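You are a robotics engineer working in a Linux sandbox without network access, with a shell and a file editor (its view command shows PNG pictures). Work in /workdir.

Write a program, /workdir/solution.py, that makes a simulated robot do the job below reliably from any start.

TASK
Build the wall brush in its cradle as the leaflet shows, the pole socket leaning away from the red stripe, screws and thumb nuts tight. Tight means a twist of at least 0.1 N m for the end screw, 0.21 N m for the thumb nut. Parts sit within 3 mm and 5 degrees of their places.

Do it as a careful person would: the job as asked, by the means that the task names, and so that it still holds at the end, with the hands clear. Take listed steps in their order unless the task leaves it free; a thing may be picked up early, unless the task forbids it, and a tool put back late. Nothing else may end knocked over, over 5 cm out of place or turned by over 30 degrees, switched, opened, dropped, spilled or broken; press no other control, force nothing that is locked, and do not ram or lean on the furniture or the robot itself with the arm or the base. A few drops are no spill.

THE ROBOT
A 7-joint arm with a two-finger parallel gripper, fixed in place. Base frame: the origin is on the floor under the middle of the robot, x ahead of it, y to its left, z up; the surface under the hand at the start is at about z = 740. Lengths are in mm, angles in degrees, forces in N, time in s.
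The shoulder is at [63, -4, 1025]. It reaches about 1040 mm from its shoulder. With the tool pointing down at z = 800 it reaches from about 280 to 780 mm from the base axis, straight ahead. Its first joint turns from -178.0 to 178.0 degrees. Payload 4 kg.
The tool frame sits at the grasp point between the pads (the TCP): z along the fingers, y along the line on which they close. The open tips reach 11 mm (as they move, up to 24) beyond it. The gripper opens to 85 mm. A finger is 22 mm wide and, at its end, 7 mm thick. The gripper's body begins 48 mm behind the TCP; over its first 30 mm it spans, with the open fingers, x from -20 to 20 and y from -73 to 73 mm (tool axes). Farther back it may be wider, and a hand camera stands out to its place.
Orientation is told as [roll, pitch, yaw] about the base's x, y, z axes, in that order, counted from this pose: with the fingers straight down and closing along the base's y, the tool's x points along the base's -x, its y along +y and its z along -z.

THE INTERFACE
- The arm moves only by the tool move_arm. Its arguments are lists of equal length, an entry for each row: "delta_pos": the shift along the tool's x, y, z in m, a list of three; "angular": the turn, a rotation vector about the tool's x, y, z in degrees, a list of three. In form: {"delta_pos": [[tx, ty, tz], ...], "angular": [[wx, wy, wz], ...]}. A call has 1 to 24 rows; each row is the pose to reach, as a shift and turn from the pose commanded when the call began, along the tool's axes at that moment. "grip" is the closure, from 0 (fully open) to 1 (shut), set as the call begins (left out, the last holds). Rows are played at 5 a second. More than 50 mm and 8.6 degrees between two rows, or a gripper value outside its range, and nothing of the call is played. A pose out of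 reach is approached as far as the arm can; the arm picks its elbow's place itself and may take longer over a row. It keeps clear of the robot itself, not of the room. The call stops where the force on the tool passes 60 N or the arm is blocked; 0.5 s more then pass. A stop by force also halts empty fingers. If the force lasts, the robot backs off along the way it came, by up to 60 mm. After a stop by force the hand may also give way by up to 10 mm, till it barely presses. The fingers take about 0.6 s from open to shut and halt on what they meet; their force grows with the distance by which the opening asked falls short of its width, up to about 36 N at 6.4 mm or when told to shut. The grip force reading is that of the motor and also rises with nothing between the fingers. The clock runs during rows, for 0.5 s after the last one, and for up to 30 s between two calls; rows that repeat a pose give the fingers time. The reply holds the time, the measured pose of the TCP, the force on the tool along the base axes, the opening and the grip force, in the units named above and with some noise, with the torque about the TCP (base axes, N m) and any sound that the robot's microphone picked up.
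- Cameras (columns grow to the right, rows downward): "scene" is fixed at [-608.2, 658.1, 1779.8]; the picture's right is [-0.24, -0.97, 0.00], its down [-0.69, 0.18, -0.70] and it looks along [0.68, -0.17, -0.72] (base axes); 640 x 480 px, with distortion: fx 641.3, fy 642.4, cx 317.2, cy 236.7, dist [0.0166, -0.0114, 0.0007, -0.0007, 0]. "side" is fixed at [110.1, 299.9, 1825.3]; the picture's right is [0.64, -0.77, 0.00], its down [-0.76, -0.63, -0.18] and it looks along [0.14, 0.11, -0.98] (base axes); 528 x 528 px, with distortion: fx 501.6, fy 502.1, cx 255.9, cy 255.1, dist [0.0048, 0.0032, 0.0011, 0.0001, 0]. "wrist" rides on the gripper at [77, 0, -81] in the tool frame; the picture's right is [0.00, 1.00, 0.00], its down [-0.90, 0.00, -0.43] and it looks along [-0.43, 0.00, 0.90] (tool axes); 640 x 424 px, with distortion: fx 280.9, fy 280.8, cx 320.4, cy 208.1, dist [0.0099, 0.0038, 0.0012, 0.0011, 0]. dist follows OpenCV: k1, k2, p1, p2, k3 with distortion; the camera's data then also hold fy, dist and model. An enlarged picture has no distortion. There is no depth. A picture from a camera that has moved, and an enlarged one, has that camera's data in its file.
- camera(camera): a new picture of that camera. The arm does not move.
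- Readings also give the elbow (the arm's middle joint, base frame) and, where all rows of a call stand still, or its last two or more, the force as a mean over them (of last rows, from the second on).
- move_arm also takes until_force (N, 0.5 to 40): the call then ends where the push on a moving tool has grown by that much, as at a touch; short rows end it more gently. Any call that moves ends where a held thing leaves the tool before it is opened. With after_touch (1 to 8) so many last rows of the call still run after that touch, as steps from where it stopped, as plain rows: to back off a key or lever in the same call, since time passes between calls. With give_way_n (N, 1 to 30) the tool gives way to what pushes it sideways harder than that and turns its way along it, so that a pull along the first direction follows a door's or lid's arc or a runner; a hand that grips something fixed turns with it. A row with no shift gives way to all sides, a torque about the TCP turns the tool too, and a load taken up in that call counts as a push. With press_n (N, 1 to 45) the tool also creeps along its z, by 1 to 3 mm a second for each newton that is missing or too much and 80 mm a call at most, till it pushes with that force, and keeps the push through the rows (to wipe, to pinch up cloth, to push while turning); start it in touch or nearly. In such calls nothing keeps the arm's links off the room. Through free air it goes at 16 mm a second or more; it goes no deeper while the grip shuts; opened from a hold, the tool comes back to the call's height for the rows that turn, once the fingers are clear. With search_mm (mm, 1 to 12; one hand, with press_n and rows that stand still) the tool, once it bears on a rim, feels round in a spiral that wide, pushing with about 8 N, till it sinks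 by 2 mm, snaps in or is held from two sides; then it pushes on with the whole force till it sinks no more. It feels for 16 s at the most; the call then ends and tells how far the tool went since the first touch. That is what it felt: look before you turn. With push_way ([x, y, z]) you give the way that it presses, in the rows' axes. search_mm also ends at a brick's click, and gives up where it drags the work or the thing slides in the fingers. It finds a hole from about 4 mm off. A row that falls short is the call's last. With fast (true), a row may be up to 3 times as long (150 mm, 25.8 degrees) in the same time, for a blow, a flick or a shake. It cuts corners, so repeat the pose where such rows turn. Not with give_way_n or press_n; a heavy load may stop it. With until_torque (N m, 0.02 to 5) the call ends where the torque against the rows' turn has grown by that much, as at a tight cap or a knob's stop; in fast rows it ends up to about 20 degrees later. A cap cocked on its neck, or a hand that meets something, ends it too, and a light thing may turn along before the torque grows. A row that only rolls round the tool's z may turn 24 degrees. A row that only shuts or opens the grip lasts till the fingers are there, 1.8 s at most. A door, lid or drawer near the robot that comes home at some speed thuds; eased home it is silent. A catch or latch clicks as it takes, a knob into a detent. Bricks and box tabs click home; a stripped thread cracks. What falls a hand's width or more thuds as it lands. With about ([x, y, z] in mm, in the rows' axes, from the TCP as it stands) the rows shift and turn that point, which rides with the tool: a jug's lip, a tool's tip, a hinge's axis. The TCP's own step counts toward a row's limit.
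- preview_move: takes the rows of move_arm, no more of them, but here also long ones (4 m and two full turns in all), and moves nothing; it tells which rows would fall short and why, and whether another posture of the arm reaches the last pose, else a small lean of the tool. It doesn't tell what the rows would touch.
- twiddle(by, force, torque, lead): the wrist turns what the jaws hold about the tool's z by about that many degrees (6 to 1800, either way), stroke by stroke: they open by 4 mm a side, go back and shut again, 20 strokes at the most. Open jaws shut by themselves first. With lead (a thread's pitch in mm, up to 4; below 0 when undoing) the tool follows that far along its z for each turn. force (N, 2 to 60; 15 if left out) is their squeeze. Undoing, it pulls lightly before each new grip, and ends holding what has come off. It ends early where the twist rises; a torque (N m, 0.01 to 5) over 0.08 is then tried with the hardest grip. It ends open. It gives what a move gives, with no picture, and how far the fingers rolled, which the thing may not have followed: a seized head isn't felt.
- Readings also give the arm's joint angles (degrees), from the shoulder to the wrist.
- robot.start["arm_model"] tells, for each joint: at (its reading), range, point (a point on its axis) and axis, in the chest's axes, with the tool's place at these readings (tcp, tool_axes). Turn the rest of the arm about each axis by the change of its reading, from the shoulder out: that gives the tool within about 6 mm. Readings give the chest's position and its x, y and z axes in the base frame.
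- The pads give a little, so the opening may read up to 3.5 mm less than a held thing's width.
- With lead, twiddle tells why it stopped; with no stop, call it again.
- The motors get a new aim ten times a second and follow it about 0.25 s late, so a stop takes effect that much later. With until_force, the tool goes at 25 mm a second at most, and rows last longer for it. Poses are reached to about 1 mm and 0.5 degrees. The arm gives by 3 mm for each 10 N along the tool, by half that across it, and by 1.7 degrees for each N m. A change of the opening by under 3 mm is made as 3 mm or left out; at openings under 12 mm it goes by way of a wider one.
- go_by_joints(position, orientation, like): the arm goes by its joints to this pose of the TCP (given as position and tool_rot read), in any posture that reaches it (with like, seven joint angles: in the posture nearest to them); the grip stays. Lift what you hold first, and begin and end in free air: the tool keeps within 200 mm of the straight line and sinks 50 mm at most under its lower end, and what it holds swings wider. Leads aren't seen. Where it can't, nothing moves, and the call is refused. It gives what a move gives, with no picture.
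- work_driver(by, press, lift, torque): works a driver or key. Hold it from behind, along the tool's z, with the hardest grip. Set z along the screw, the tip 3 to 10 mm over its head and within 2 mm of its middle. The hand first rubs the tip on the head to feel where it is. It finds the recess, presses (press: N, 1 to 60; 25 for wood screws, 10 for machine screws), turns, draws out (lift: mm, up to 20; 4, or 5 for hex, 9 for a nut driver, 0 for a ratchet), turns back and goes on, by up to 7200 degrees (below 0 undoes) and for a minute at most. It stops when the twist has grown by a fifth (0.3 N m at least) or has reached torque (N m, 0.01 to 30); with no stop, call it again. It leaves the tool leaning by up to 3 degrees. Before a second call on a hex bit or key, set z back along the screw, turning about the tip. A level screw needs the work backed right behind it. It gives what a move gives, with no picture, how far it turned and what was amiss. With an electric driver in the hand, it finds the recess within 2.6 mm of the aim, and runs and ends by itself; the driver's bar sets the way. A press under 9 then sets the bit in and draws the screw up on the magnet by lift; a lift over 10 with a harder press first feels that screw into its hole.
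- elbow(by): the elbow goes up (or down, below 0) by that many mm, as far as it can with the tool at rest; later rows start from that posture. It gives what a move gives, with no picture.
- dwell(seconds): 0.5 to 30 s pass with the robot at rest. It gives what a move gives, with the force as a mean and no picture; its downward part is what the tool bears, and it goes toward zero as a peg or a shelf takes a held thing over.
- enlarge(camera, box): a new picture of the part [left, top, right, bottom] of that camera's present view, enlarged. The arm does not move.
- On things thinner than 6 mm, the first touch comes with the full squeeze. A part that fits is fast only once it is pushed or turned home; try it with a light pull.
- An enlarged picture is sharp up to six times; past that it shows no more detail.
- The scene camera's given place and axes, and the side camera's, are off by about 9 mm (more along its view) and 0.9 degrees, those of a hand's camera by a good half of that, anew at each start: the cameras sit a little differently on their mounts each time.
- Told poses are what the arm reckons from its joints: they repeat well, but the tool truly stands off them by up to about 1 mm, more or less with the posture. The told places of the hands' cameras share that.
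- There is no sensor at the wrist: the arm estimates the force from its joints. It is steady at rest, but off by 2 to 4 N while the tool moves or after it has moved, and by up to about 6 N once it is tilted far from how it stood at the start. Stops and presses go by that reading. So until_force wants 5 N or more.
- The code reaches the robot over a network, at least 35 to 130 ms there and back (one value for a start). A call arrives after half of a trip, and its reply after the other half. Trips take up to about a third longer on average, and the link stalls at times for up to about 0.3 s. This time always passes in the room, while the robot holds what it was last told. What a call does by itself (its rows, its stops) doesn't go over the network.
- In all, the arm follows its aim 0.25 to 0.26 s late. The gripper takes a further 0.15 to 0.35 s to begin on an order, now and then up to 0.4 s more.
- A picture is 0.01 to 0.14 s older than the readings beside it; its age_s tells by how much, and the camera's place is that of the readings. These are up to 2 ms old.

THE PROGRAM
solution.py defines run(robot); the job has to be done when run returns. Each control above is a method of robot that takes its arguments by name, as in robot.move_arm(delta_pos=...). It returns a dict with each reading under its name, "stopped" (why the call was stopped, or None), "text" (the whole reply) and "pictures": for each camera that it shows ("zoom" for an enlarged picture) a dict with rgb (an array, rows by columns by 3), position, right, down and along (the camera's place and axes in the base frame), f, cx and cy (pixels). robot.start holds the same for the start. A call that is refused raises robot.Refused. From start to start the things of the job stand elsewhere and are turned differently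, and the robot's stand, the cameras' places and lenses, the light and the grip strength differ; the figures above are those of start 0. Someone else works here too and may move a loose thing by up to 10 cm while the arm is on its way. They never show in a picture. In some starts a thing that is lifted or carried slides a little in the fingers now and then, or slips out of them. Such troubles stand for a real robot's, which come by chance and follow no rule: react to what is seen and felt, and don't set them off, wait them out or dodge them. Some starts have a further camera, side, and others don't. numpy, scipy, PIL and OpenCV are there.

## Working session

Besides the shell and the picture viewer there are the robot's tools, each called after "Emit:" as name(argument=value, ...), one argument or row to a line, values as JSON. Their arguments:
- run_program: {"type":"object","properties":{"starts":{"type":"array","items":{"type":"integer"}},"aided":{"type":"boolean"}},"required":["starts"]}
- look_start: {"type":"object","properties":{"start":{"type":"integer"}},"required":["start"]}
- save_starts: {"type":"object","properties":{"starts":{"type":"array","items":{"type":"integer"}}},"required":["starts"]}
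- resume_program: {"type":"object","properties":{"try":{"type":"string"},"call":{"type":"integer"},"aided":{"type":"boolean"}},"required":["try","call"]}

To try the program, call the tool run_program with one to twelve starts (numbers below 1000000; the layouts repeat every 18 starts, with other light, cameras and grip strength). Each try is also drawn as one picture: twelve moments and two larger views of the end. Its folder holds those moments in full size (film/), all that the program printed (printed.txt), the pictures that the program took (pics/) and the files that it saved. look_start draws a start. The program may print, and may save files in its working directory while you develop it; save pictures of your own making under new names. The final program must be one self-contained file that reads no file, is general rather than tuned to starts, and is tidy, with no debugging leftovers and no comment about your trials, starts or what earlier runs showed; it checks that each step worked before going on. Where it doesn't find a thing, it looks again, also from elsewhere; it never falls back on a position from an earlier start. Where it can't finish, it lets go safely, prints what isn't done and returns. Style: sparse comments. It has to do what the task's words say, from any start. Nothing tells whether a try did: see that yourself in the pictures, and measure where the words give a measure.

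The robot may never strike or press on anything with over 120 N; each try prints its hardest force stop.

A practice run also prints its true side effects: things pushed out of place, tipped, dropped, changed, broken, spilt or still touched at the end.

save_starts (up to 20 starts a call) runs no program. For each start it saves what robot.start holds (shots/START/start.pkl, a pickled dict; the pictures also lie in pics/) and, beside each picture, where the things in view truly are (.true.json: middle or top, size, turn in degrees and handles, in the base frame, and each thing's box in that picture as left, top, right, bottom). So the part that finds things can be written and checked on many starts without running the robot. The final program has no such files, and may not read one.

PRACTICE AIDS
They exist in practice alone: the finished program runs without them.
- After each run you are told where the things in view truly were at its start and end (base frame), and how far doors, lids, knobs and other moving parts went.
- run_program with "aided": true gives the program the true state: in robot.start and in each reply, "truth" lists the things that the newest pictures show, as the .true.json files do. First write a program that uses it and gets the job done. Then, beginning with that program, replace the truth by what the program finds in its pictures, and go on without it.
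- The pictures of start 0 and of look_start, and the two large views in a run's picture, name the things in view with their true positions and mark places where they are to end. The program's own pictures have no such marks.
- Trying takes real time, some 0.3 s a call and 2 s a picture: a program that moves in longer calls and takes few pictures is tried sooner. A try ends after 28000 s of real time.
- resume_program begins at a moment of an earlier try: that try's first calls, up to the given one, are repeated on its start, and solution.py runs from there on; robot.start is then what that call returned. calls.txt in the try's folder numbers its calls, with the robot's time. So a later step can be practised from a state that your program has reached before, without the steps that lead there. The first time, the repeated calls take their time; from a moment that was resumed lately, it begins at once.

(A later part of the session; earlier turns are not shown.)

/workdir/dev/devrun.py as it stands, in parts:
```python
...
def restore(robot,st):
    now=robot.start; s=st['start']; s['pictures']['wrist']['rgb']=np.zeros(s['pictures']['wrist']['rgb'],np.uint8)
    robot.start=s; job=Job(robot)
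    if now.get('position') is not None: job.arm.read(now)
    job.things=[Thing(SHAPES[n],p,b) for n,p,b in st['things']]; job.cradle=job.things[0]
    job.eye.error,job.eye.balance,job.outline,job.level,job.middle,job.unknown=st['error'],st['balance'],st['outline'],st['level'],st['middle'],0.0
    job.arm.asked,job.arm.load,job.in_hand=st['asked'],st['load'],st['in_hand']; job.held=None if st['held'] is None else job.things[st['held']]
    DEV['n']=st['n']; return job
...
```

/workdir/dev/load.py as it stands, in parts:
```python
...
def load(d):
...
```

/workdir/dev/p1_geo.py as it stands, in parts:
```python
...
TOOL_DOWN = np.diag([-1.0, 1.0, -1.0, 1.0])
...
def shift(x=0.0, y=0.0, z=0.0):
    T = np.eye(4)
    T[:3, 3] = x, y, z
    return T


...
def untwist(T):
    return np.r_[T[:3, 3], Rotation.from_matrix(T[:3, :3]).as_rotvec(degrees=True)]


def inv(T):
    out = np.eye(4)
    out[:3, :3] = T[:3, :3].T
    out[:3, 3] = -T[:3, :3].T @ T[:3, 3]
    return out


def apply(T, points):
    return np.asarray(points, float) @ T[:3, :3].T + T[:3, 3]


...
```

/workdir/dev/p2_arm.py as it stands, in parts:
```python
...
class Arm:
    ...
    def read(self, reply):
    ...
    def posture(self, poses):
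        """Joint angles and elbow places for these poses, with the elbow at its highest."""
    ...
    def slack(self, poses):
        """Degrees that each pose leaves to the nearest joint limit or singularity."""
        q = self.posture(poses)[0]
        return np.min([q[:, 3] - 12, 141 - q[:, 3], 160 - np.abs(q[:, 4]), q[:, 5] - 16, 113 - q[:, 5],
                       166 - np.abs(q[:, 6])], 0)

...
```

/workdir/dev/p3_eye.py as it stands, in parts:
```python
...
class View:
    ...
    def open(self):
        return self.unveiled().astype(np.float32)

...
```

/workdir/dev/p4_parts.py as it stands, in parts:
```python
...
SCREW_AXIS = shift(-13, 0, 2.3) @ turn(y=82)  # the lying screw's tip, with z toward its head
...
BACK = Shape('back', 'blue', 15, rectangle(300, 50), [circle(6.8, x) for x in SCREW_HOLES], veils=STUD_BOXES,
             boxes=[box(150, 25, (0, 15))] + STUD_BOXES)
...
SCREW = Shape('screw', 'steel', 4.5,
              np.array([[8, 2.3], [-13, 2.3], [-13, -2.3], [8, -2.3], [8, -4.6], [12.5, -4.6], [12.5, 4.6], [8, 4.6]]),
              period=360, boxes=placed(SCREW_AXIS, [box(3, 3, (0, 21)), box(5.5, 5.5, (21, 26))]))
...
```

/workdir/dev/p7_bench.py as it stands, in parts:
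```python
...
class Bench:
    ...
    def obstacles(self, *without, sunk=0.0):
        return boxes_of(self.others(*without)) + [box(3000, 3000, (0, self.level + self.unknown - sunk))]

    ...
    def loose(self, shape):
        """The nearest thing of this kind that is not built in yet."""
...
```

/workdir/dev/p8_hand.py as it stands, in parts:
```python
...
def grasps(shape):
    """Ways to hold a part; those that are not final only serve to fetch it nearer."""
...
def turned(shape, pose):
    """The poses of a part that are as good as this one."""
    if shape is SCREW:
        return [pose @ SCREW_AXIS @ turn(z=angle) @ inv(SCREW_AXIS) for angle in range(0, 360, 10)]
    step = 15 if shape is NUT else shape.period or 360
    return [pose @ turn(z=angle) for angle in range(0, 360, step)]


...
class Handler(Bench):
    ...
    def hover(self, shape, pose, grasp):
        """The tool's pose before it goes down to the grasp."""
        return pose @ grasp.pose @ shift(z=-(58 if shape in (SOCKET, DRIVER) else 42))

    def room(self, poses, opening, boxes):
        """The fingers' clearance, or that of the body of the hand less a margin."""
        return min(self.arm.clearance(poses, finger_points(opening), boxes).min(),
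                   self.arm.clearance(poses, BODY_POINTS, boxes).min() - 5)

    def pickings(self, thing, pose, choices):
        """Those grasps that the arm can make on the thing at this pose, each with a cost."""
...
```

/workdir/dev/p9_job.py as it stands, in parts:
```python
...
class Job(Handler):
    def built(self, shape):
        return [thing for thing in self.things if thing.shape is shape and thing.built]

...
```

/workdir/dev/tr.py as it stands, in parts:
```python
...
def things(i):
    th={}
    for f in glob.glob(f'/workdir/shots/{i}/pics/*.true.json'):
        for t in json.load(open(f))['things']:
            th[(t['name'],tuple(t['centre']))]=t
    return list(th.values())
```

```bash
cd /workdir && cat dev/p8_hand.py; cat dev/devrun.py dev/build.py dev/e2.py dev/load.py dev/mont.py dev/tr.py
```

```text
# ---------------------------------------------------------------- grasps

Grasp = collections.namedtuple('Grasp', 'pose width cost final')


def pinch(width, floor, spin, lean, x=0.0):
    """The tool's pose in a part's frame, with the lowest corner of the fingers at the height of floor."""
    tips = shift(x, 0, floor + 11 * abs(np.sin(np.radians(lean)))) @ turn(z=spin) @ turn(y=lean) @ TOOL_DOWN
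    return tips @ shift(z=-fingertip(width))


def grasps(shape):
    """Ways to hold a part; those that are not final only serve to fetch it nearer."""
    def tilted(lean):
        return abs(lean) * (1 if lean > 0 else 1.6)

    if shape in (FRAME, BACK):
        return [Grasp(pinch(50, 2, spin, lean, x), 50, tilted(lean) + abs(x) / 3, True)
                for spin in (0, 180) for lean in range(-24, 33, 4) for x in (0, -12, 12, -24, 24, -40, 40)
                if shape is FRAME or abs(x) < 30]
    if shape is SOCKET:
        return [Grasp(TUBE @ shift(z=66) @ turn(z=spin) @ turn(y=lean) @ TOOL_DOWN, 30,
                      0.3 * abs(wrap(spin - 90, 180)) + 0.3 * tilted(lean)
                      + 0.5 * slope(TUBE @ turn(z=spin) @ turn(y=lean)), True)
                for spin in range(0, 360, 15) for lean in range(-45, 46, 5)]
    if shape is NUT:
        return [Grasp(pinch(28, 3, spin, lean), 28, tilted(lean), lean == 0)
                for spin in range(0, 360, 15) for lean in (0, 6, 12, 18, 26, -8, -16)]
    if shape is SCREW:
        return [Grasp(screw_pinch(spin, lean), 11, abs(lean + 8) + 20 * (spin == 0), spin == 180 and -16 <= lean <= 4)
                for spin in (0, 180) for lean in range(-28, 37, 4)]
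    if shape is DRIVER:
        return [Grasp(shift(z=160) @ turn(z=spin) @ TOOL_DOWN, 28, 0, True) for spin in range(0, 360, 60)]
    return [Grasp(pinch(46 if spin % 180 else 36, 39.5, spin, lean), 46 if spin % 180 else 36, tilted(lean),
                  spin % 180 == 0 and -16 <= lean <= 28)
            for spin in range(0, 360, 90) for lean in range(-28, 41, 4)]


def screw_pinch(spin, lean):
    """The pads take the head near their edge, so that the shank stands clear of them."""
    pose, head = pinch(11, 0.8, spin, lean), apply(SCREW_AXIS, [0, 0, 22.7])
    return shift(x=(apply(inv(pose), head)[0] + 4.5 * (spin == 180)) / pose[0, 0]) @ pose


def turned(shape, pose):
    """The poses of a part that are as good as this one."""
    if shape is SCREW:
        return [pose @ SCREW_AXIS @ turn(z=angle) @ inv(SCREW_AXIS) for angle in range(0, 360, 10)]
    step = 15 if shape is NUT else shape.period or 360
    return [pose @ turn(z=angle) for angle in range(0, 360, step)]


# ---------------------------------------------------------------- taking and putting

SPARE = 16.0


class Handler(Bench):
    """Takes things up and puts them down."""

    def hover(self, shape, pose, grasp):
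        """The tool's pose before it goes down to the grasp."""
        return pose @ grasp.pose @ shift(z=-(58 if shape in (SOCKET, DRIVER) else 42))

    def room(self, poses, opening, boxes):
        """The fingers' clearance, or that of the body of the hand less a margin."""
        return min(self.arm.clearance(poses, finger_points(opening), boxes).min(),
                   self.arm.clearance(poses, BODY_POINTS, boxes).min() - 5)

    def pickings(self, thing, pose, choices):
        """Those grasps that the arm can make on the thing at this pose, each with a cost."""
        arm, boxes = self.arm, self.obstacles(thing, sunk=10)
        tools = np.array([[pose @ grasp.pose, self.hover(thing.shape, pose, grasp)] for grasp in choices])
        slack = arm.slack(tools).reshape(-1, 2).min(1)
        out = []
        for i in sorted(np.flatnonzero(slack > 2), key=lambda i: choices[i].cost)[:90]:
            way = [tools[i, 0], tools[i, 0] @ shift(z=-20), tools[i, 1]]
            room = self.room(way, choices[i].width + SPARE, boxes)
            if room > 1:
                out.append((choices[i].cost + 3 * max(8 - room, 0) + max(10 - slack[i], 0), choices[i]))
        return out

    def choose(self, pickings, targets, boxes, limit=160):
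        """The best grasp and target, as (cost, grasp, target), or None."""
        if not pickings:
            return None
        pairs = [(cost, grasp, target) for cost, grasp in pickings for target in targets]
        tools = np.array([target @ grasp.pose for _, grasp, target in pairs])
        slack = np.minimum(self.arm.slack(tools), self.arm.slack(shift(z=45) @ tools))
        costs = np.array([pair[0] for pair in pairs]) + 0.7 * np.maximum(20 - slack, 0)
        best = None
        for i in [i for i in np.argsort(costs) if slack[i] > 3][:limit]:
            if best and costs[i] > best[0]:
                break
            _, grasp, target = pairs[i]
            room = self.room([tools[i], shift(z=45) @ tools[i]], grasp.width + 12, boxes)
            cost = costs[i] + 2 * max(14 - room, 0)
            if room > 2 and (not best or cost < best[0]):
                best = cost, grasp, target
        return best

    def free_places(self, thing):
        """Poses on the bare table that are easy to reach, the best first."""
        plan = Plan(self.cradle.pose, (460, 260), 20)
        points = plan.points(0).reshape(-1, 3)
        boxes = boxes_of(self.others(thing))
        room = np.min([distance(points + UP * z, boxes) for z in (5, 45, 90)], 0)
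        room = np.minimum(room, inset(self.outline, points))
        small = min(thing.shape.radius, 30)
        cost = (np.maximum(small + 50 - room, 0) * 4 + np.abs(norm((points - self.arm.shoulder)[:, :2]) - 560)
                + 0.25 * norm(points - thing.place))
        cloud = skin(thing.shape.boxes, 12)
        for point in points[[i for i in np.argsort(cost) if room[i] > small + 12][:40]]:
            poses = [shift(*point) @ turn(z=yaw) for yaw in range(0, 360, 20)]
            yield [pose for pose in poses if distance(apply(pose, cloud), boxes).min() > 12
                   and inset(self.outline, apply(pose, cloud)).min() > 0]

    def plan(self, thing, targets):
        """A grasp and where to go with it: one of the targets, or first a place on the table."""
        choices, base = grasps(thing.shape), [other for other in self.things if other.built and other.shape is not SOCKET]
        finals = [grasp for grasp in choices if grasp.final]
        beyond = self.obstacles(thing, *base) + self.bulwarks(thing.shape, base)
        direct = self.choose(self.pickings(thing, thing.pose, finals), targets, beyond)
        note('plan', thing.shape.name, direct and (round(direct[0]), untwist(direct[1].pose @ TOOL_DOWN)))  #dev
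        if direct and direct[0] < 60:
            return direct[1], direct[2], True
        pickings = self.pickings(thing, thing.pose, choices)
        for places in self.free_places(thing) if pickings else ():
            options = []
            for place in places:
                first = self.choose(pickings, [place], self.obstacles(thing, sunk=16), 12)
                then = first and self.choose(self.pickings(thing, place, sorted(finals, key=lambda g: g.cost)[:30]),
                                             targets, beyond)
                if then and (not direct or then[0] < direct[0] - 20):
                    options.append((first[0] + 2 * then[0], first[1], place))
            if options:
                return min(options, key=lambda option: option[0])[1:] + (False,)
        if direct:
            return direct[1], direct[2], True
        raise Trouble(f'the {thing.shape.name} cannot be reached')

    def bulwarks(self, shape, base):
        """What of the brush is in the hand's way as this part goes on."""
        return boxes_of(base if shape in (SCREW, DRIVER) else [])

    def take(self, shape, targets):
        """Grips a loose part so that it can go to one of the targets, and returns that target."""
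        arm = self.arm
        for _ in range(8):
            thing = self.loose(shape)
            grasp, target, direct = self.plan(thing, targets)
            planned = thing.pose
            if abs(arm.asked - grasp.width - SPARE) > 1:
                arm.grip(grasp.width + SPARE)
            self.travel(self.hover(shape, thing.pose, grasp))
            if not self.sight(thing):
                self.search(thing)
            elif gap(planned, thing.pose)[0] < 6 and (gap(planned, thing.pose)[1] < 12 or shape is NUT):
                self.pick(thing, grasp)
                if direct:
                    return target
                self.set_down(target)
        raise Trouble(f'the {shape.name} could not be taken')

    def pick(self, thing, grasp):
        arm, goal = self.arm, thing.pose @ grasp.pose
        arm.line(self.hover(thing.shape, thing.pose, grasp) @ shift(z=8))
        if arm.line(goal, step=4, until_force=9):
            raise Trouble(f'the fingers met something at the {thing.shape.name}')
        if gap(arm.pose, goal)[0] > 0.7:
            arm.settle(goal, 0.5)
        arm.grip(0)
        note('pick', thing.shape.name, arm.opening, arm.reply['gripper_force'], arm.force, untwist(inv(goal) @ arm.pose))  #dev
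        if not -4 < arm.opening - grasp.width < 2:
            arm.grip(grasp.width + SPARE)
            raise Trouble(f'the fingers did not close on the {thing.shape.name}')
        askew = untwist(inv(goal) @ arm.pose) * [1, 0, 1, 0, 1, 0]
        self.held, self.in_hand, arm.load = thing, inv(grasp.pose @ twist(askew)), arm.opening
        arm.line(arm.within_reach(shift(z=82 if thing.shape is DRIVER else 14) @ arm.pose), step=6)
        self.check_hold()

    def tool_for(self, pose):
        return pose @ inv(self.in_hand)

    def check_hold(self):
        """Measures how the part sits in the fingers."""
        shape = self.held.shape
        view = self.view_of(shape, self.arm.pose @ self.in_hand, 6)
        pose, share = fit(shape, self.in_hand, [view], (1.5, 1.5, 0.5, 0.5, 0.5, 1), held=True)
        loose, better = fit(shape, self.in_hand, [view], (5, 5, 5, 8, 8, 8), (7, 4, 2, 1, 0.6), held=True)
        note('hold', shape.name, share, untwist(inv(self.in_hand) @ pose), better, untwist(inv(self.in_hand) @ loose), err(shape, self.arm.pose @ pose), show=(view, shape, view.tool @ pose))  #dev
        if better > share + 0.2:
            pose, share = loose, better
        if share < 0.35:
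            raise Trouble(f'the {shape.name} is not seen in the fingers')
        self.in_hand = pose

    def lower(self, target, force=8.0):
        """Sinks the part straight onto the target till it bears; returns how far it stays above."""
        arm, goal = self.arm, self.tool_for(target)
        height = arm.pose[2, 3] - goal[2, 3]
        steps = np.r_[np.arange(height - 3, 3, -3), np.arange(min(3, height - 0.5), -4, -0.8)]
        stopped = arm.play([shift(z=z) @ goal for z in steps], until_force=force)
        note('lower', self.held.shape.name, stopped and stopped[:30], arm.force, untwist(inv(target) @ arm.pose @ self.in_hand))  #dev
        return arm.pose[2, 3] - goal[2, 3]

    def feel_in(self, target, reach, press=10.0):
        """Feels round for the opening with the part bearing on its rim; returns how far it stays above."""
        arm = self.arm
        arm.play([arm.pose], rest=1, press_n=press, search_mm=reach, push_way=(-arm.pose[2, :3]).tolist())
        note('feel', arm.reply['text'].replace('\n', ' | ')[:60], arm.reply['stopped'], arm.reply['text'][-300:].replace('\n', ' | '), arm.force, untwist(inv(target) @ arm.pose @ self.in_hand))  #dev
        return arm.pose[2, 3] - self.tool_for(target)[2, 3]

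    def seat(self, target, height):
        """Brings the part home from this height above its place."""
        for reach in (3, 5):
            self.arm.settle(self.tool_for(shift(z=height) @ target))
            if self.lower(target) < 1.8 or self.feel_in(target, reach) < 1.8:
                return
            self.arm.line(self.tool_for(shift(z=height + 6) @ target), step=8)
            self.check_hold()
        raise Trouble(f'the {self.held.shape.name} did not go home')

    def release(self, pose):
        arm, thing = self.arm, self.held
        thing.pose, self.held = pose, None
        arm.grip(arm.opening + 12)
        arm.line(arm.within_reach(arm.pose @ shift(z=-(58 if thing.shape in (SOCKET, DRIVER) else 30))), step=10)
        return thing

    def set_down(self, place):
        """Puts the part on the bare table."""
        self.travel(self.arm.within_reach(self.tool_for(shift(z=22) @ place)))
        self.arm.line(self.tool_for(shift(z=9) @ place))
        self.lower(place)
        self.release(place)

    def recover(self):
        """Frees the hand after a step that went wrong."""
        arm, thing = self.arm, self.held
        if thing and arm.load is None:
            last = arm.pose @ self.in_hand
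            self.held, thing.pose = None, shift(*last[:2, 3], self.level) @ turn(z=heading(last))
            arm.grip(40)
            self.search(thing)
        elif thing:
            arm.line(arm.within_reach(shift(z=45) @ arm.pose), step=8)
            picking = [(0, Grasp(inv(self.in_hand), arm.opening, 0, False))]
            for places in self.free_places(thing):
                choice = self.choose(picking, places, self.obstacles(thing, sunk=16))
                if choice:
                    return self.set_down(choice[2])
            raise Trouble(f'there is no room to put the {thing.shape.name} down')
        else:
            arm.line(arm.within_reach(arm.pose @ shift(z=-45)), step=10)


import pickle, base64, time, traceback
np.set_printoptions(suppress=True, precision=1, linewidth=200)
NM={'brush frame':FRAME,'brush back':BACK,'vinyl bristle block':WHITE,'concrete bristle block':BLACK,'grout bristle block':YELLOW,'pole socket':SOCKET,'thumb nut':NUT,'tool block':TOOL_BLOCK,'end screw':SCREW,'frame rest':REST,'screw block':SCREW_BLOCK,'leaflet':LEAFLET,'cross screwdriver':DRIVER}
SHAPES={s.name:s for s in list(NM.values())+[CRADLE]}
DEV=dict(n=0,truth=[],log=[],shown=0)
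def err(shape,pose):
    c=[t for t in DEV['truth'] if NM.get(t['name']) is shape]
    if not c: return ''
    pts=skin(shape.boxes,50); mid=apply(pose,(pts.min(0)+pts.max(0))/2)
    t=min(c,key=lambda t:norm(mid-t['centre']))
    return f"[true {np.array(t['centre'])-mid} y{wrap(t['yaw']-heading(pose),shape.period or 1e-9):.0f} t{t['tilt']}]"
def note(*a,show=None):
    line=f"{DEV['n']} "+' '.join(f'{x:.2f}' if isinstance(x,(float,np.floating)) else str(x) for x in a)
    open('notes.txt','a').write(line+'\n')
    if show:
        v,sh,T=show; im=np.clip(v.colours[...,::-1],0,255).astype(np.uint8).copy()
        for p in v.project(apply(T,sh.rim)):
            if abs(p).max()<5000: cv2.circle(im,(int(round(p[0]*16)),int(round(p[1]*16))),10,(0,255,0),-1,cv2.LINE_AA,4)
        cv2.imwrite(f"fit_{DEV['n']:04d}_{a[0]}.jpg",im)
class Proxy:
    def __init__(s,robot): s._r=robot; s.start=robot.start; s.Refused=robot.Refused
    def __getattr__(s,name):
        f=getattr(s._r,name)
        def g(**k):
            DEV['n']+=1
            r=f(**k)
            if r.get('position') is not None: open('moves.txt','a').write(f"{DEV['n']} {name} {len(k.get('delta_pos',[]))} {np.array(k.get('delta_pos',[[0]])[-1])*1000} {np.array(k.get('angular',[[0]])[-1])} -> {r['position']} {r['tool_rot']} F{r['contact_force']} M{r.get('moment')} w{r['gripper_width']} q{r['joint angles']} {r['stopped'] or ''}\n")
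            if r.get('truth') and r.get('pictures'): DEV['truth']=r['truth']
            if name not in('move_arm','enlarge','elbow'): note(name,k,r['text'][:900].replace('\n',' | '))
            elif r.get('stopped') and 'until_force' not in k: note('stopped',r['stopped'])
            for l in r['text'].split('\n'):
                if 'sound' in l or 'thud' in l or 'click' in l: note('sound',l[:200])
            return r
        return g
def dump(job,i):
    st=dict(i=i,n=DEV['n'],things=[(t.shape.name,t.pose,t.built) for t in job.things],error=job.eye.error,balance=job.eye.balance,
            outline=job.outline,level=job.level,middle=job.middle,asked=job.arm.asked,load=job.arm.load,
            held=job.things.index(job.held) if job.held else None,in_hand=job.in_hand,extra=getattr(job,'extra',None),
            start={k:(v if k!='pictures' else {'wrist':dict(v['wrist'],rgb=v['wrist']['rgb'].shape)}) for k,v in job.arm.robot.start.items() if k!='truth'})
    pickle.dump(st,open(f"ck_{DEV['n']:04d}_{i}.pkl",'wb'))
def restore(robot,st):
    now=robot.start; s=st['start']; s['pictures']['wrist']['rgb']=np.zeros(s['pictures']['wrist']['rgb'],np.uint8)
    robot.start=s; job=Job(robot)
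    if now.get('position') is not None: job.arm.read(now)
    job.things=[Thing(SHAPES[n],p,b) for n,p,b in st['things']]; job.cradle=job.things[0]
    job.eye.error,job.eye.balance,job.outline,job.level,job.middle,job.unknown=st['error'],st['balance'],st['outline'],st['level'],st['middle'],0.0
    job.arm.asked,job.arm.load,job.in_hand=st['asked'],st['load'],st['in_hand']; job.held=None if st['held'] is None else job.things[st['held']]
    DEV['n']=st['n']; return job
def run(robot):
    robot=Proxy(robot); first=0
    if STATE: st=pickle.loads(base64.b64decode(STATE)); job=restore(robot,st); first=st['i']
    else: job=Job(robot)
    DEV['job']=job
    if 'experiment' in globals(): return experiment(job)
    for i,(name,step) in enumerate(job.steps()):
        if i<first or i>=LAST: continue
        t0=time.time()
        try: job.attempt(name,step) if hasattr(job,'attempt') else step()
        except Trouble as e:
            print('FAILED',name,e); note('FAILED',name,e); dump(job,i); return
        note('== done',name,job.arm.reply.get('clock'),round(time.time()-t0)); dump(job,i+1)
"""build.py final | dev [last] [ck.pkl] [experiment.py]"""
import sys,glob,base64
src=''.join(open(f).read() for f in sorted(glob.glob('/workdir/dev/p[1-9]*_*.py')))
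if sys.argv[1]=='final':
    src=''.join(l for l in src.splitlines(True) if not l.rstrip().endswith('#dev'))
else:
    a=sys.argv[2:]; last=[int(x) for x in a if x.isdigit()]; ck=[x for x in a if x.endswith('.pkl')]; ex=[x for x in a if x.endswith('.py')]
    src+=open('/workdir/dev/devrun.py').read()+f"\nLAST={last[0] if last else 99}\nSTATE={base64.b64encode(open(ck[0],'rb').read()) if ck else None!r}\n"
    for e in ex: src+=open(e).read()
compile(src,'solution.py','exec'); open('/workdir/solution.py','w').write(src)

def experiment(job):
    arm=job.arm; eye=job.eye; back=job.built(BACK)[0]
    job.check_hold=lambda: job.view_of(SCREW,arm.pose@job.in_hand,6)
    hole=back.pose@shift(136,0,15)
    target=job.take(SCREW,turned(SCREW,hole@shift(z=-9)@inv(SCREW_AXIS)))
    note('target',untwist(inv(back.pose)@job.tool_for(target)),arm.posture(job.tool_for(target))[0])
    job.travel(job.tool_for(shift(z=35)@target))
    log=[]
    for h in (35,20,12):
        arm.settle(job.tool_for(shift(z=h)@target))
        for pts in (surround(hole[:3,3],45),np.r_[surround(hole[:3,3],8),surround((arm.pose@job.in_hand)[:3,3],16)]):
            v=eye.look(pts); log.append((arm.reply['pictures']['zoom'],arm.opening,arm.reply.get('truth')))
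        note('h',h,err(SCREW,arm.pose@job.in_hand),untwist(inv(hole)@arm.pose@job.in_hand@SCREW_AXIS))
    pickle.dump(log,open('log.pkl','wb')); job.extra=(target,hole); dump(job,99)
import sys,pickle,glob,time,re,os; sys.path.insert(0,'/workdir/dev')
for f in sorted(glob.glob('/workdir/dev/p[1-9]*_*.py')): exec(compile(open(f).read(),f,'exec'))
from mont import mont
np.set_printoptions(suppress=True,precision=2,linewidth=200)
class Rb: pass
def load(d):
    L=pickle.load(open(d+'/log.pkl','rb')); r=Rb(); r.start=L['start']; a=Arm(r); e=Eye(a)
    V=[View(e,l['pic'],l['w']) for l in L['log']]
    th={}
    for v,l in zip(V,L['log']):
        v.tag=l['tag']; v.truth=l.get('truth'); v.l=l
        for t in (l.get('truth') or []):
            th.setdefault((t['name'],tuple(t['centre'])),t)
    return a,e,V,list(th.values()),L
def draw(v,items,gamma=1):
    im=np.clip(255*(v.rgb[...,::-1]/255)**gamma,0,255).astype(np.uint8).copy()
    for sh,T in items:
        for p in v.project(apply(T,sh.rim)):
            if abs(p).max()<5000: cv2.circle(im,(int(round(p[0]*16)),int(round(p[1]*16))),8,(0,255,0),-1,cv2.LINE_AA,4)
    return im
import sys,cv2,numpy as np
def mont(ims,out,cols=3,scale=1.0,labels=None):
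    ims=[cv2.imread(i) if isinstance(i,str) else i for i in ims]
    h=max(i.shape[0] for i in ims); w=max(i.shape[1] for i in ims)
    ims=[cv2.copyMakeBorder(i,0,h-i.shape[0],0,w-i.shape[1],0) for i in ims]
    if labels:
        for i,l in zip(ims,labels): cv2.putText(i,str(l),(5,18),0,0.6,(0,255,255),2)
    while len(ims)%cols: ims.append(np.zeros_like(ims[0]))
    m=np.vstack([np.hstack(ims[i:i+cols]) for i in range(0,len(ims),cols)])
    if scale!=1: m=cv2.resize(m,None,fx=scale,fy=scale,interpolation=cv2.INTER_AREA)
    cv2.imwrite(out,m)
if __name__=='__main__':
    fs=sys.argv[4:]
    mont(fs,sys.argv[1],int(sys.argv[2]),float(sys.argv[3]),[f.split('/')[-1][:-4] for f in fs])
import pickle, json, glob, numpy as np
def things(i):
    th={}
    for f in glob.glob(f'/workdir/shots/{i}/pics/*.true.json'):
        for t in json.load(open(f))['things']:
            th[(t['name'],tuple(t['centre']))]=t
    return list(th.values())
```

```bash
cd /workdir && cat > dev/off.py <<'EOF'
import os; os.chdir('/tmp')
exec(open('/workdir/dev/load.py').read())
exec(open('/workdir/dev/devrun.py').read())
class R0:
    start={}; Refused=Exception
def offline(ck):
    st=pickle.load(open(ck,'rb')); r=R0(); r.start={}
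    return restore(r,st)
def note(*a,show=None): print(*a)
EOF
cat > /tmp/t1.py <<'EOF'
exec(open('/workdir/dev/off.py').read())
job=offline('/workdir/runs/010_start17/ck_0283_8.pkl'); arm=job.arm
print(arm.shoulder,arm.upper,arm.fore,arm.hand)
for t in job.things: print(t.shape.name,untwist(t.pose),t.built)
back=job.built(BACK)[0]
for x in (136,-136):
  hole=back.pose@shift(x,0,15)
  targets=turned(SCREW,hole@shift(z=-9)@inv(SCREW_AXIS))
  th=job.loose(SCREW)
  ch=grasps(SCREW); fin=[g for g in ch if g.final]
  for g in fin: print(untwist(g.pose@TOOL_DOWN), apply(inv(g.pose)@SCREW_AXIS,[[0,0,0],[0,0,22.7]]))
  pk=job.pickings(th,th.pose,fin); print('pk',[(round(c),) for c,g in pk])
  g=fin[2]
  tools=np.array([t@g.pose for t in targets])
  print(np.c_[arm.slack(tools),arm.posture(tools)[0],tools[:,:3,2],tools[:,2,0],[job.room([t],23,job.obstacles(th)) for t in tools]])
EOF
python3 /tmp/t1.py
```

```text
[  60.1    0.1 1024.8] 420.7413576058337 314.41097309095306 309.50003231017604
cradle [464.5 199.7 740.    0.    0.  -90. ] True
leaflet [692.5 243.7 740.    0.    0.  -90.5] False
tool block [ 428.2 -150.6  740.     0.    -0.     2.7] False
screwdriver [ 428.2 -150.6  746.     0.    -0.     2.7] False
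back [463.8 199.2 792.    0.    0.  -89.9] True
frame [463.5 199.5 780.    0.    0.  -89.9] True
socket [605.6 -34.7 740.   -0.   -0.  122.9] False
yellow block [463.2 199.2 754.    0.   -0.   90.7] True
white block [463.4 102.5 754.    0.    0.  -90.1] True
white block [464.7 294.6 754.    0.    0.  -89.7] True
frame rest [332.3 231.3 740.    0.    0.  -91.3] False
black block [463.4 247.8 754.    0.    0.  -89.8] True
black block [463.1 151.7 754.    0.    0.  -89.6] True
screw block [429.7 -49.7 740.   -0.    0.  -90. ] False
thumb nut [338.1  15.8 740.    0.    0.  -89.3] False
thumb nut [ 605.1 -175.9  740.     0.     0.   -93.2] False
screw [ 376.  -238.7  740.     0.    -0.    52. ] False
screw [295.4 -81.1 740.    0.    0.  -28. ] False
[ 20.4  -0.   27.1  25.1  -0.  178.2] [[-25.2   0.   33. ]
 [ -4.5   0.   23.8]]
[ 18.6  -0.   26.8  18.8  -0.  179. ] [[-25.8   0.   30.5]
 [ -4.5   0.   22.7]]
[ 17.   -0.   26.3  12.6  -0.  179.6] [[-26.3   0.   27.9]
 [ -4.5   0.   21.7]]
[ 15.4  -0.   25.7   6.3  -0.  179.9] [[-26.7   0.   25.3]
 [ -4.5   0.   20.6]]
[ 14.   0.  25.   0.   0. 180.] [[-27.    0.   22.7]
 [ -4.5   0.   19.5]]
[ 12.6   0.   25.7  -6.3   0.  179.9] [[-27.1   0.   21.6]
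 [ -4.5   0.   20. ]]
pk []
[[   8.6   43.3   67.8    0.    80.6   44.8   96.3 -157.4    0.    -1.    -0.3    1.   -12.5]
 [   5.4   47.1   65.     0.    90.4   50.1   89.4 -160.6    0.2   -0.9   -0.3    1.   -12.5]
 [   0.7   50.7   62.8    0.   100.2   56.4   83.1 -165.3    0.3   -0.9   -0.3    1.    -9. ]
 [  -5.8   54.    61.3    0.   110.    64.1   77.7 -171.8    0.5   -0.8   -0.3    1.    -3.5]
 [ -13.7   56.8   60.7    0.   119.6   73.4   73.9  179.7    0.6   -0.7   -0.3    1.     2. ]
 [  -2.8   58.9   61.6    0.   129.2   84.4   72.6  168.8    0.7   -0.6   -0.3    1.     6.8]
 [   2.4   59.7   64.6    0.   138.6   96.8   75.5  155.9    0.8   -0.5   -0.3    1.     6.8]
 [  -6.7   58.2   71.1    0.   147.7  109.2   84.8  142.     0.9   -0.3   -0.3    1.     6.8]
 [ -15.1   52.1   82.4    0.   156.1  119.1  104.   129.2    0.9   -0.2   -0.3    1.     6.8]
 [ -23.4   35.7   97.6    0.   162.7  125.7  136.4  123.6    1.     0.    -0.3    1.     6.8]
 [ -50.1    4.6  104.9    0.   165.  -161.5  163.1 -160.7    0.9    0.2   -0.3    1.     6.8]
 [ -20.4  -23.4   93.9    0.   161.4 -123.9  127.1 -123.4    0.9    0.3   -0.3    1.   -11.1]
 [ -13.1  -36.5   79.1    0.   154.1 -117.    98.1 -132.1    0.8    0.5   -0.3    1.     6.8]
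 [  -4.5  -41.2   69.1    0.   145.5 -106.2   81.7 -145.5    0.7    0.6   -0.3    1.     6.8]
 [   4.7  -41.9   63.6    0.   136.3  -93.7   74.3 -159.3    0.6    0.7   -0.3    1.     6.8]
 [  -5.7  -40.7   61.2    0.   126.9  -81.5   72.7 -171.7    0.5    0.8   -0.3    1.     5.9]
 [ -12.   -38.4   60.7    0.   117.2  -70.9   74.7  178.     0.3    0.9   -0.3    1.   -15.7]
 [  -4.   -35.5   61.6    0.   107.5  -62.    78.9  170.     0.2    0.9   -0.3    1.   -11.2]
 [   2.   -32.1   63.3    0.    97.8  -54.8   84.6  164.    -0.     1.    -0.3    1.   -13.5]
 [   6.3  -28.5   65.7    0.    88.   -48.7   91.1  159.7   -0.2    0.9   -0.3    1.    -0.4]
 [   9.2  -24.6   68.5    0.    78.2  -43.6   98.1  156.8   -0.3    0.9   -0.3    1.     2.6]
 [   7.5  -20.6   71.7    0.    68.4  -39.2  105.5  155.    -0.5    0.8   -0.3    1.    -8.9]
 [   0.   -16.4   75.1    0.    58.5  -35.1  113.   154.3   -0.6    0.7   -0.3    1.   -13.1]
 [  -7.6  -12.2   78.7    0.    48.7  -31.2  120.6  154.6   -0.7    0.6   -0.3    1.   -15.9]
 [ -15.2   -8.    82.5    0.    38.9  -27.2  128.2  156.1   -0.8    0.5   -0.3    1.    -9.3]
 [ -22.6   -3.6   86.3    0.    29.2  -22.6  135.6  158.9   -0.9    0.3   -0.3    1.     6.8]
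 [ -29.7    0.7   90.2    0.    19.6  -16.9  142.7  163.5   -0.9    0.2   -0.3    1.   -40. ]
 [ -35.9    5.1   93.9    0.    10.7   -9.2  148.9  170.7   -1.    -0.    -0.3    1.   -52. ]
 [ -38.8    9.4   95.8    0.     6.4    1.4  151.8 -178.6   -0.9   -0.2   -0.3    1.   -47.3]
 [ -34.5   13.8   93.1    0.    12.8   11.4  147.5 -168.6   -0.9   -0.3   -0.3    1.   -34.4]
 [ -28.    18.1   89.3    0.    22.    18.5  141.  -162.1   -0.8   -0.5   -0.3    1.   -13.7]
 [ -20.8   22.5   85.4    0.    31.6   23.8  133.8 -158.    -0.7   -0.6   -0.3    1.    -7.3]
 [ -13.3   26.8   81.5    0.    41.3   28.2  126.3 -155.6   -0.6   -0.7   -0.3    1.     2. ]
 [  -5.7   31.    77.8    0.    51.1   32.2  118.7 -154.5   -0.5   -0.8   -0.3    1.    -3.5]
 [   1.9   35.2   74.2    0.    61.    36.1  111.1 -154.4   -0.3   -0.9   -0.3    1.    -9. ]
 [   9.4   39.3   70.8    0.    70.8   40.3  103.6 -155.3   -0.2   -0.9   -0.3    1.   -12.5]]
[ 20.4  -0.   27.1  25.1  -0.  178.2] [[-25.2   0.   33. ]
 [ -4.5   0.   23.8]]
[ 18.6  -0.   26.8  18.8  -0.  179. ] [[-25.8   0.   30.5]
 [ -4.5   0.   22.7]]
[ 17.   -0.   26.3  12.6  -0.  179.6] [[-26.3   0.   27.9]
 [ -4.5   0.   21.7]]
[ 15.4  -0.   25.7   6.3  -0.  179.9] [[-26.7   0.   25.3]
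 [ -4.5   0.   20.6]]
[ 14.   0.  25.   0.   0. 180.] [[-27.    0.   22.7]
 [ -4.5   0.   19.5]]
[ 12.6   0.   25.7  -6.3   0.  179.9] [[-27.1   0.   21.6]
 [ -4.5   0.   20. ]]
pk []
[[ -27.4   58.3   98.1    0.     0.    52.6  140.4 -125.1    0.    -1.    -0.3    1.     6.8]
 [ -21.9   61.8   98.4    0.     0.    57.3  134.9 -120.     0.2   -0.9   -0.3    1.     6.8]
 [  -5.3   65.1   85.     0.    32.5   50.6  118.3 -134.5    0.3   -0.9   -0.3    1.     6.8]
 [   6.2   68.2   77.9    0.    50.9   52.3  106.8 -140.1    0.5   -0.8   -0.3    1.     6.8]
 [  15.9   71.    72.6    0.    65.6   56.2   97.1 -144.8    0.6   -0.7   -0.3    1.     6.8]
 [  15.9   73.4   68.3    0.    78.8   62.    88.6 -150.1    0.7   -0.6   -0.3    1.     6.8]
 [   9.5   75.4   64.9    0.    91.    69.7   81.5 -156.5    0.8   -0.5   -0.3    1.     6.8]
 [   1.5   76.6   62.4    0.   102.4   79.5   76.3 -164.5    0.9   -0.3   -0.3    1.     6.8]
 [  -7.9   76.8   61.     0.   113.2   91.6   73.8 -173.9    0.9   -0.2   -0.3    1.     6.8]
 [ -10.    75.5   60.8    0.   123.2  105.7   75.   176.     1.     0.    -0.3    1.     6.8]
 [  -1.1   71.9   62.2    0.   132.2  121.    81.2  167.1    0.9    0.2   -0.3    1.     6.8]
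 [   1.3   64.9   65.2    0.   139.7  137.3   92.1  162.7    0.9    0.3   -0.3    1.     6.8]
 [  -3.9   53.7   68.6    0.   144.9  156.5  104.8  166.8    0.8    0.5   -0.3    1.     6.8]
 [ -18.9   39.1   70.1    0.   146.7 -178.9  110.8 -179.3    0.7    0.6   -0.3    1.     6.8]
 [  -3.6   24.6   68.3    0.   144.6 -154.8  103.9 -166.1    0.6    0.7   -0.3    1.     2. ]
 [   1.8   13.8   64.9    0.   139.2 -135.9   91.1 -162.8    0.5    0.8   -0.3    1.    -3.5]
 [  -1.8    7.1   62.1    0.   131.5 -119.7   80.5 -167.8    0.3    0.9   -0.3    1.    -9. ]
 [ -10.8    3.7   60.8    0.   122.4 -104.5   74.8 -176.8    0.2    0.9   -0.3    1.   -12.5]
 [  -7.1    2.5   61.     0.   112.3  -90.5   73.8  173.1   -0.     1.    -0.3    1.   -12.5]
 [   2.2    2.9   62.6    0.   101.5  -78.6   76.6  163.8   -0.2    0.9   -0.3    1.   -12.5]
 [  10.1    4.2   65.2    0.    90.   -69.    82.   155.9   -0.3    0.9   -0.3    1.    -9. ]
 [  16.4    6.2   68.6    0.    77.8  -61.5   89.2  149.6   -0.5    0.8   -0.3    1.    -3.5]
 [  15.2    8.7   73.     0.    64.5  -55.9   97.8  144.4   -0.6    0.7   -0.3    1.     2. ]
 [   5.3   11.5   78.4    0.    49.6  -52.   107.7  139.7   -0.7    0.6   -0.3    1.    -8.6]
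 [  -6.4   14.6   85.7    0.    30.7  -50.7  119.4  133.9   -0.8    0.5   -0.3    1.   -14.2]
 [ -22.3   17.9   98.4    0.     0.   -57.   135.3  120.4   -0.9    0.3   -0.3    1.   -33.9]
 [ -27.8   21.4   98.     0.     0.   -52.2  140.8  125.6   -0.9    0.2   -0.3    1.   -45.8]
 [ -32.8   25.    97.8    0.     0.   -45.9  145.8  132.2   -1.    -0.    -0.3    1.   -49.5]
 [ -37.1   28.6   97.6    0.     0.   -37.8  150.1  140.8   -0.9   -0.2   -0.3    1.   -44.8]
 [ -40.6   32.4   97.4    0.     0.   -27.3  153.6  151.8   -0.9   -0.3   -0.3    1.   -31.9]
 [ -42.9   36.1   97.4    0.     0.   -14.2  155.9  165.3   -0.8   -0.5   -0.3    1.    -2.3]
 [ -43.6   39.9   97.3    0.     0.     0.6  156.6 -179.4   -0.7   -0.6   -0.3    1.     6.8]
 [ -42.8   43.6   97.4    0.     0.    15.3  155.8 -164.2   -0.6   -0.7   -0.3    1.     6.8]
 [ -40.4   47.4   97.5    0.     0.    28.2  153.4 -150.8   -0.5   -0.8   -0.3    1.     6.8]
 [ -36.8   51.1   97.6    0.     0.    38.6  149.8 -140.    -0.3   -0.9   -0.3    1.     6.8]
 [ -32.4   54.7   97.8    0.     0.    46.5  145.4 -131.6   -0.2   -0.9   -0.3    1.     6.8]]
```

```bash
cd /workdir && cat dev/e1.py; grep -h -i "touch" runs/00[789]*/notes.txt runs/00[789]*/printed.txt 2>/dev/null | head -30; cat > /tmp/t1.py <<'EOF'
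exec(open('/workdir/dev/off.py').read())
job=offline('/workdir/runs/010_start17/ck_0283_8.pkl'); arm=job.arm
th=job.loose(SCREW)
ch=grasps(SCREW)
tools=np.array([[th.pose @ g.pose, job.hover(SCREW, th.pose, g)] for g in ch])
print(np.c_[arm.slack(tools[:,0]),arm.slack(tools[:,1]),arm.posture(tools[:,0])[0],[job.room([t[0]],27,job.obstacles(th,sunk=10)) for t in tools]])
for j in job.arm.robot.start['arm_model']['range']: print(j)
EOF
python3 /tmp/t1.py
```

```text
def experiment(job):
    arm=job.arm; eye=job.eye
    job.get_bearings(); dump(job,1)
    t=Thing(NUT,job.cradle.pose@shift(-300,-60))
    place=next(p for p in job.free_places(t) if p)[0]
    az=bearing(place[:3,3]-arm.shoulder)
    T=tool_pose(place[:3,3]+UP*70,az+180)
    job.travel(T)
    for w in (85,40,0):
        arm.grip(w); v=eye.look(apply(arm.pose,[[0,y,z] for y in(-w/2-15,w/2+15) for z in(-10,45)])); note('fingers',w,arm.opening)
    np.set_printoptions(precision=2)
    for d in [(.3,0,0),(.3,0,0),(.3,0,0),(-.3,0,0),(-.3,0,0),(-.3,0,0),(0,.5,0),(0,.5,0),(0,-.5,0),(0,-.5,0),(2,0,0),(-2,0,0),(0,2,0),(0,-2,0),(0,0,10),(0,0,0),(0,0,-10),(0,0,0)]:
        P=arm.pose; arm.play([P@shift(*d)]); note('step',d,untwist(inv(P)@arm.pose),arm.force)
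    G=tool_pose(place[:3,3]+UP*30,az+180); arm.line(G); arm.settle(G); note('settled',untwist(inv(G)@arm.pose))
    s=arm.play([G@shift(z=z) for z in np.arange(.5,12,.5)],until_force=6); note('touch',s,arm.pose[2,3]-job.level,arm.force,fingertip(0))
    for i in range(6):
        arm.play([arm.pose@shift(z=-0.6)],rest=2); note('back',arm.pose[2,3]-job.level,arm.force)
    print(open('notes.txt').read().split('\n')[0]); print(*[l for l in open('notes.txt') if 'touch' in l or 'chart white' in l])
71 touch stopped in row 16: the force on the tool changed by as much as was asked; the commanded pose now lies on the row's line, as far along as the tool got 24.50 [ 0.2 -0.9  2.1] 23.92
67 touch stopped in row 18: the force on the tool changed by as much as was asked; the commanded pose now lies on the row's line, as far along as the tool got 24.00 [ 0.1 -0.6  1.1] 23.92
71 touch stopped in row 20: the force on the tool changed by as much as was asked; the commanded pose now lies on the row's line, as far along as the tool got 24.60 [ 0.5 -0.4 -0.5] 23.92
 71 touch stopped in row 16: the force on the tool changed by as much as was asked; the commanded pose now lies on the row's line, as far along as the tool got 24.50 [ 0.2 -0.9  2.1] 23.92
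 67 touch stopped in row 18: the force on the tool changed by as much as was asked; the commanded pose now lies on the row's line, as far along as the tool got 24.00 [ 0.1 -0.6  1.1] 23.92
 71 touch stopped in row 20: the force on the tool changed by as much as was asked; the commanded pose now lies on the row's line, as far along as the tool got 24.60 [ 0.5 -0.4 -0.5] 23.92
[[ -37.2  -39.    -6.5   76.1    0.   178.2  169.9  100.5  -21.    11.3]
 [ -27.7  -28.1  -10.1   49.8    0.   168.7  171.8   61.7  -12.6   11.3]
 [ -22.2  -21.9  -12.7   40.     0.   163.2  172.4   42.7   -8.8   11.3]
 [ -17.4  -16.7  -14.7   34.6    0.   158.4  172.4   28.8   -6.2   11.3]
 [ -12.9  -11.8  -16.3   31.8    0.   153.9  172.    17.6   -3.8   11.3]
 [  -9.7  -11.3  -17.5   30.5    0.   149.6  169.7    8.2   -0.2   11.3]
 [ -15.3   -4.2  -18.5   30.3    0.   145.5   66.6    0.7  104.    11.3]
 [  -8.2   -5.4  -19.4   30.8    0.   141.4   -0.     7.8  171.4   11.3]
 [  -8.2   -7.3  -20.1   31.6    0.   137.3   -2.1   15.   174.2   11.3]
 [  -9.3   -8.5  -20.7   32.9    0.   133.2   -2.7   21.8  175.3   11.3]
 [ -10.    -9.3  -21.2   34.5    0.   129.2   -3.    28.2  176.    11.3]
 [ -10.5   -9.9  -21.6   36.5    0.   125.2   -3.1   34.3  176.5    9.7]
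 [ -10.8  -10.3  -22.    38.7    0.   121.2   -3.2   40.1  176.8    0.1]
 [ -11.1  -10.7  -22.3   41.     0.   117.2   -3.2   45.7  177.1   -7.3]
 [ -11.3  -10.9  -22.6   43.6    0.   113.2   -3.2   51.2  177.3  -17.7]
 [ -11.5  -11.1  -22.9   46.3    0.   109.2   -3.2   56.5  177.5  -17.9]
 [ -11.6  -11.3  -23.1   49.1    0.   105.2   -3.3   61.7  177.6  -15.5]
 [  28.8   33.3  -22.7   43.9    0.   112.2   -3.2   51.9   -2.7  -34.8]
 [  24.8   28.9  -22.4   41.3    0.   116.2   -3.1   46.4   -2.9  -25.8]
 [  20.7   24.4  -22.1   38.9    0.   120.3   -3.1   40.7   -3.2  -17. ]
 [  16.7   20.   -21.7   36.7    0.   124.3   -3.    34.9   -3.6  -15. ]
 [  12.6   15.7  -21.3   34.8    0.   128.4   -2.9   28.8   -4.   -19. ]
 [   6.4   11.3  -20.8   33.1    0.   132.4   -2.6   22.4   -4.7  -12. ]
 [  -0.3    6.8  -20.2   31.8    0.   136.5   -2.    15.7   -5.8   -4.5]
 [  -7.6    2.4  -19.5   31.     0.   140.6   -0.     8.4   -8.5    3.5]
 [ -14.8   -3.7  -18.7   30.4    0.   144.7   32.8    1.2  -42.1    9.5]
 [ -13.1  -10.8  -17.7   30.5    0.   148.8  168.8    7.4 -179.1   11.3]
 [ -12.1  -11.9  -16.5   31.7    0.   153.1  171.7   16.7  176.7   11.3]
 [ -16.5  -15.9  -15.1   34.3    0.   157.5  172.3   27.6  174.3   11.3]
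 [ -21.2  -21.   -13.2   39.2    0.   162.2  172.3   41.   171.8   11.3]
 [ -26.4  -27.   -10.7   48.     0.   167.4  171.9   58.7  168.4   11.3]
 [ -33.6  -38.4   -7.5   66.6    0.   174.6  170.5   87.7  162.1   11.3]
 [ -39.   -39.    -3.    87.     0.   180.   165.6  115.8  152.1   11.2]
 [ -39.   -39.     3.4   95.8    0.   180.   157.9  125.5  140.5   11.2]]
[-175.0, 175.0]
[-126.0, 126.0]
[-175.0, 175.0]
[2.0, 145.0]
[-175.0, 175.0]
[-117.0, 117.0]
[-175.0, 175.0]
```

```bash
cd /workdir && python3 - <<'EOF'
import sys; sys.path.insert(0,'dev')
from tr import things
import pickle, numpy as np
for t in things(17): print(t)
for i in range(18):
    s=pickle.load(open(f'shots/{i}/start.pkl','rb'))
    sh=np.array(s['arm_model']['point'][0])+s['chest position']
    out=[]
    for n in ('cradle','end screw','thumb nut','socket','tool block'):
        out.append(n[:6]+str([(int(np.hypot(*(np.array(t['centre'])-sh)[:2])),int(np.degrees(np.arctan2(*(np.array(t['centre'])-sh)[1::-1])))) for t in things(i) if n in t['name']]))
    print(i,*out)
EOF
```

```text
{'name': 'brush frame', 'centre': [319.0, 313.0, 758.0], 'size': [300.0, 50.0, 12.0], 'yaw': 83.0, 'tilt': 3, 'foot_top_z': [745.0, 771.0], 'box': [174, 204, 246, 301]}
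{'name': 'vinyl bristle block', 'centre': [389.0, 504.0, 764.0], 'size': [46.0, 36.0, 48.0], 'yaw': 14.0, 'tilt': 0, 'foot_top_z': [740.0, 788.0], 'box': [181, 178, 205, 205]}
{'name': 'concrete bristle block', 'centre': [292.0, 554.0, 764.0], 'size': [46.0, 36.0, 48.0], 'yaw': 68.0, 'tilt': 0, 'foot_top_z': [740.0, 788.0], 'box': [141, 184, 158, 210]}
{'name': 'grout bristle block', 'centre': [585.0, 607.0, 764.0], 'size': [46.0, 36.0, 48.0], 'yaw': -78.0, 'tilt': 0, 'foot_top_z': [740.0, 788.0], 'box': [227, 135, 248, 159]}
{'name': 'concrete bristle block', 'centre': [463.0, 668.0, 764.0], 'size': [46.0, 36.0, 48.0], 'yaw': -104.0, 'tilt': 0, 'foot_top_z': [740.0, 788.0], 'box': [180, 141, 197, 164]}
{'name': 'vinyl bristle block', 'centre': [500.0, 481.0, 764.0], 'size': [46.0, 36.0, 48.0], 'yaw': -46.0, 'tilt': 0, 'foot_top_z': [740.0, 788.0], 'box': [225, 169, 246, 191]}
{'name': 'brush back', 'centre': [590.0, 382.0, 758.0], 'size': [300.0, 50.0, 35.0], 'yaw': -95.0, 'tilt': 0, 'foot_top_z': [740.0, 775.0], 'box': [250, 157, 325, 229]}
{'name': 'pole socket', 'centre': [594.0, -43.0, 788.0], 'size': [140.0, 74.0, 96.0], 'yaw': 123.0, 'tilt': 0, 'foot_top_z': [740.0, 836.0], 'box': [370, 266, 438, 302]}
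{'name': 'end screw', 'centre': [299.0, -82.0, 744.0], 'size': [11.0, 11.0, 26.0], 'yaw': 160.0, 'tilt': 82, 'foot_top_z': [737.0, 751.0], 'box': [299, 376, 312, 385]}
{'name': 'thumb nut', 'centre': [606.0, -177.0, 749.0], 'size': [28.0, 28.0, 17.0], 'yaw': 130.0, 'tilt': 0, 'foot_top_z': [740.0, 757.0], 'box': [448, 318, 463, 333]}
{'name': 'end screw', 'centre': [378.0, -237.0, 744.0], 'size': [11.0, 11.0, 26.0], 'yaw': -130.0, 'tilt': 82, 'foot_top_z': [737.0, 751.0], 'box': [393, 411, 398, 427]}
{'name': 'thumb nut', 'centre': [339.0, 16.0, 749.0], 'size': [28.0, 28.0, 17.0], 'yaw': -8.0, 'tilt': 0, 'foot_top_z': [740.0, 757.0], 'box': [284, 324, 299, 340]}
{'name': 'frame rest', 'centre': [330.0, 231.0, 746.0], 'size': [190.0, 60.0, 12.0], 'yaw': -90.0, 'tilt': 0, 'foot_top_z': [740.0, 752.0], 'box': [201, 240, 266, 307]}
0 cradle[] end sc[(442, 44), (486, 24)] thumb [(426, 31), (378, 25)] socket[(643, 21)] tool b[(511, 13)]
1 cradle[] end sc[(468, 57), (458, 43)] thumb [(447, 16), (613, 25)] socket[(730, 29)] tool b[(533, 5)]
2 cradle[] end sc[(776, 40), (451, 19)] thumb [(380, 41), (517, 22)] socket[(801, 25)] tool b[]
3 cradle[] end sc[(483, 39), (688, 18)] thumb [(545, 14), (711, 26)] socket[(855, 23)] tool b[]
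4 cradle[] end sc[(451, 15), (726, 16)] thumb [(380, 46), (389, 28)] socket[(838, 23)] tool b[(598, 2)]
5 cradle[] end sc[(525, 28), (456, 34)] thumb [(511, 19), (562, 23)] socket[(830, 30)] tool b[(632, 13)]
6 cradle[] end sc[(464, 9), (445, 17)] thumb [(356, 67), (447, 31)] socket[(657, 29)] tool b[]
7 cradle[] end sc[(722, 26), (487, 5)] thumb [(424, 9), (657, 20)] socket[(747, 13)] tool b[(648, 1)]
8 cradle[] end sc[(715, 57), (432, 5)] thumb [(459, 21), (471, 60)] socket[(616, 29)] tool b[(559, 8)]
9 cradle[] end sc[(668, 25), (499, 17)] thumb [(485, 21), (493, 31)] socket[(785, 23)] tool b[]
10 cradle[] end sc[(423, 23), (398, 34)] thumb [(523, 10), (471, 27)] socket[(825, 30)] tool b[(612, 17)]
11 cradle[] end sc[(724, 44), (616, 16)] thumb [(546, 38), (378, 34)] socket[(633, 30)] tool b[(511, 15)]
12 cradle[] end sc[(683, 20), (703, 4)] thumb [(479, 7), (626, 24)] socket[(790, 29)] tool b[(603, 1)]
13 cradle[] end sc[(465, 11), (603, 2)] thumb [(725, 18), (340, 27)] socket[(717, 8)] tool b[]
14 cradle[] end sc[(619, 28), (387, 20)] thumb [(624, 21), (457, 4)] socket[(749, 20)] tool b[(650, 2)]
15 cradle[] end sc[(651, 50), (791, 15)] thumb [(649, 35), (512, 12)] socket[(719, 27)] tool b[]
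16 cradle[] end sc[(415, 25), (347, 36)] thumb [(592, 22), (729, 37)] socket[(640, 30)] tool b[]
17 cradle[] end sc[(252, -18), (396, -36)] thumb [(573, -17), (279, 3)] socket[(535, -4)] tool b[]
```

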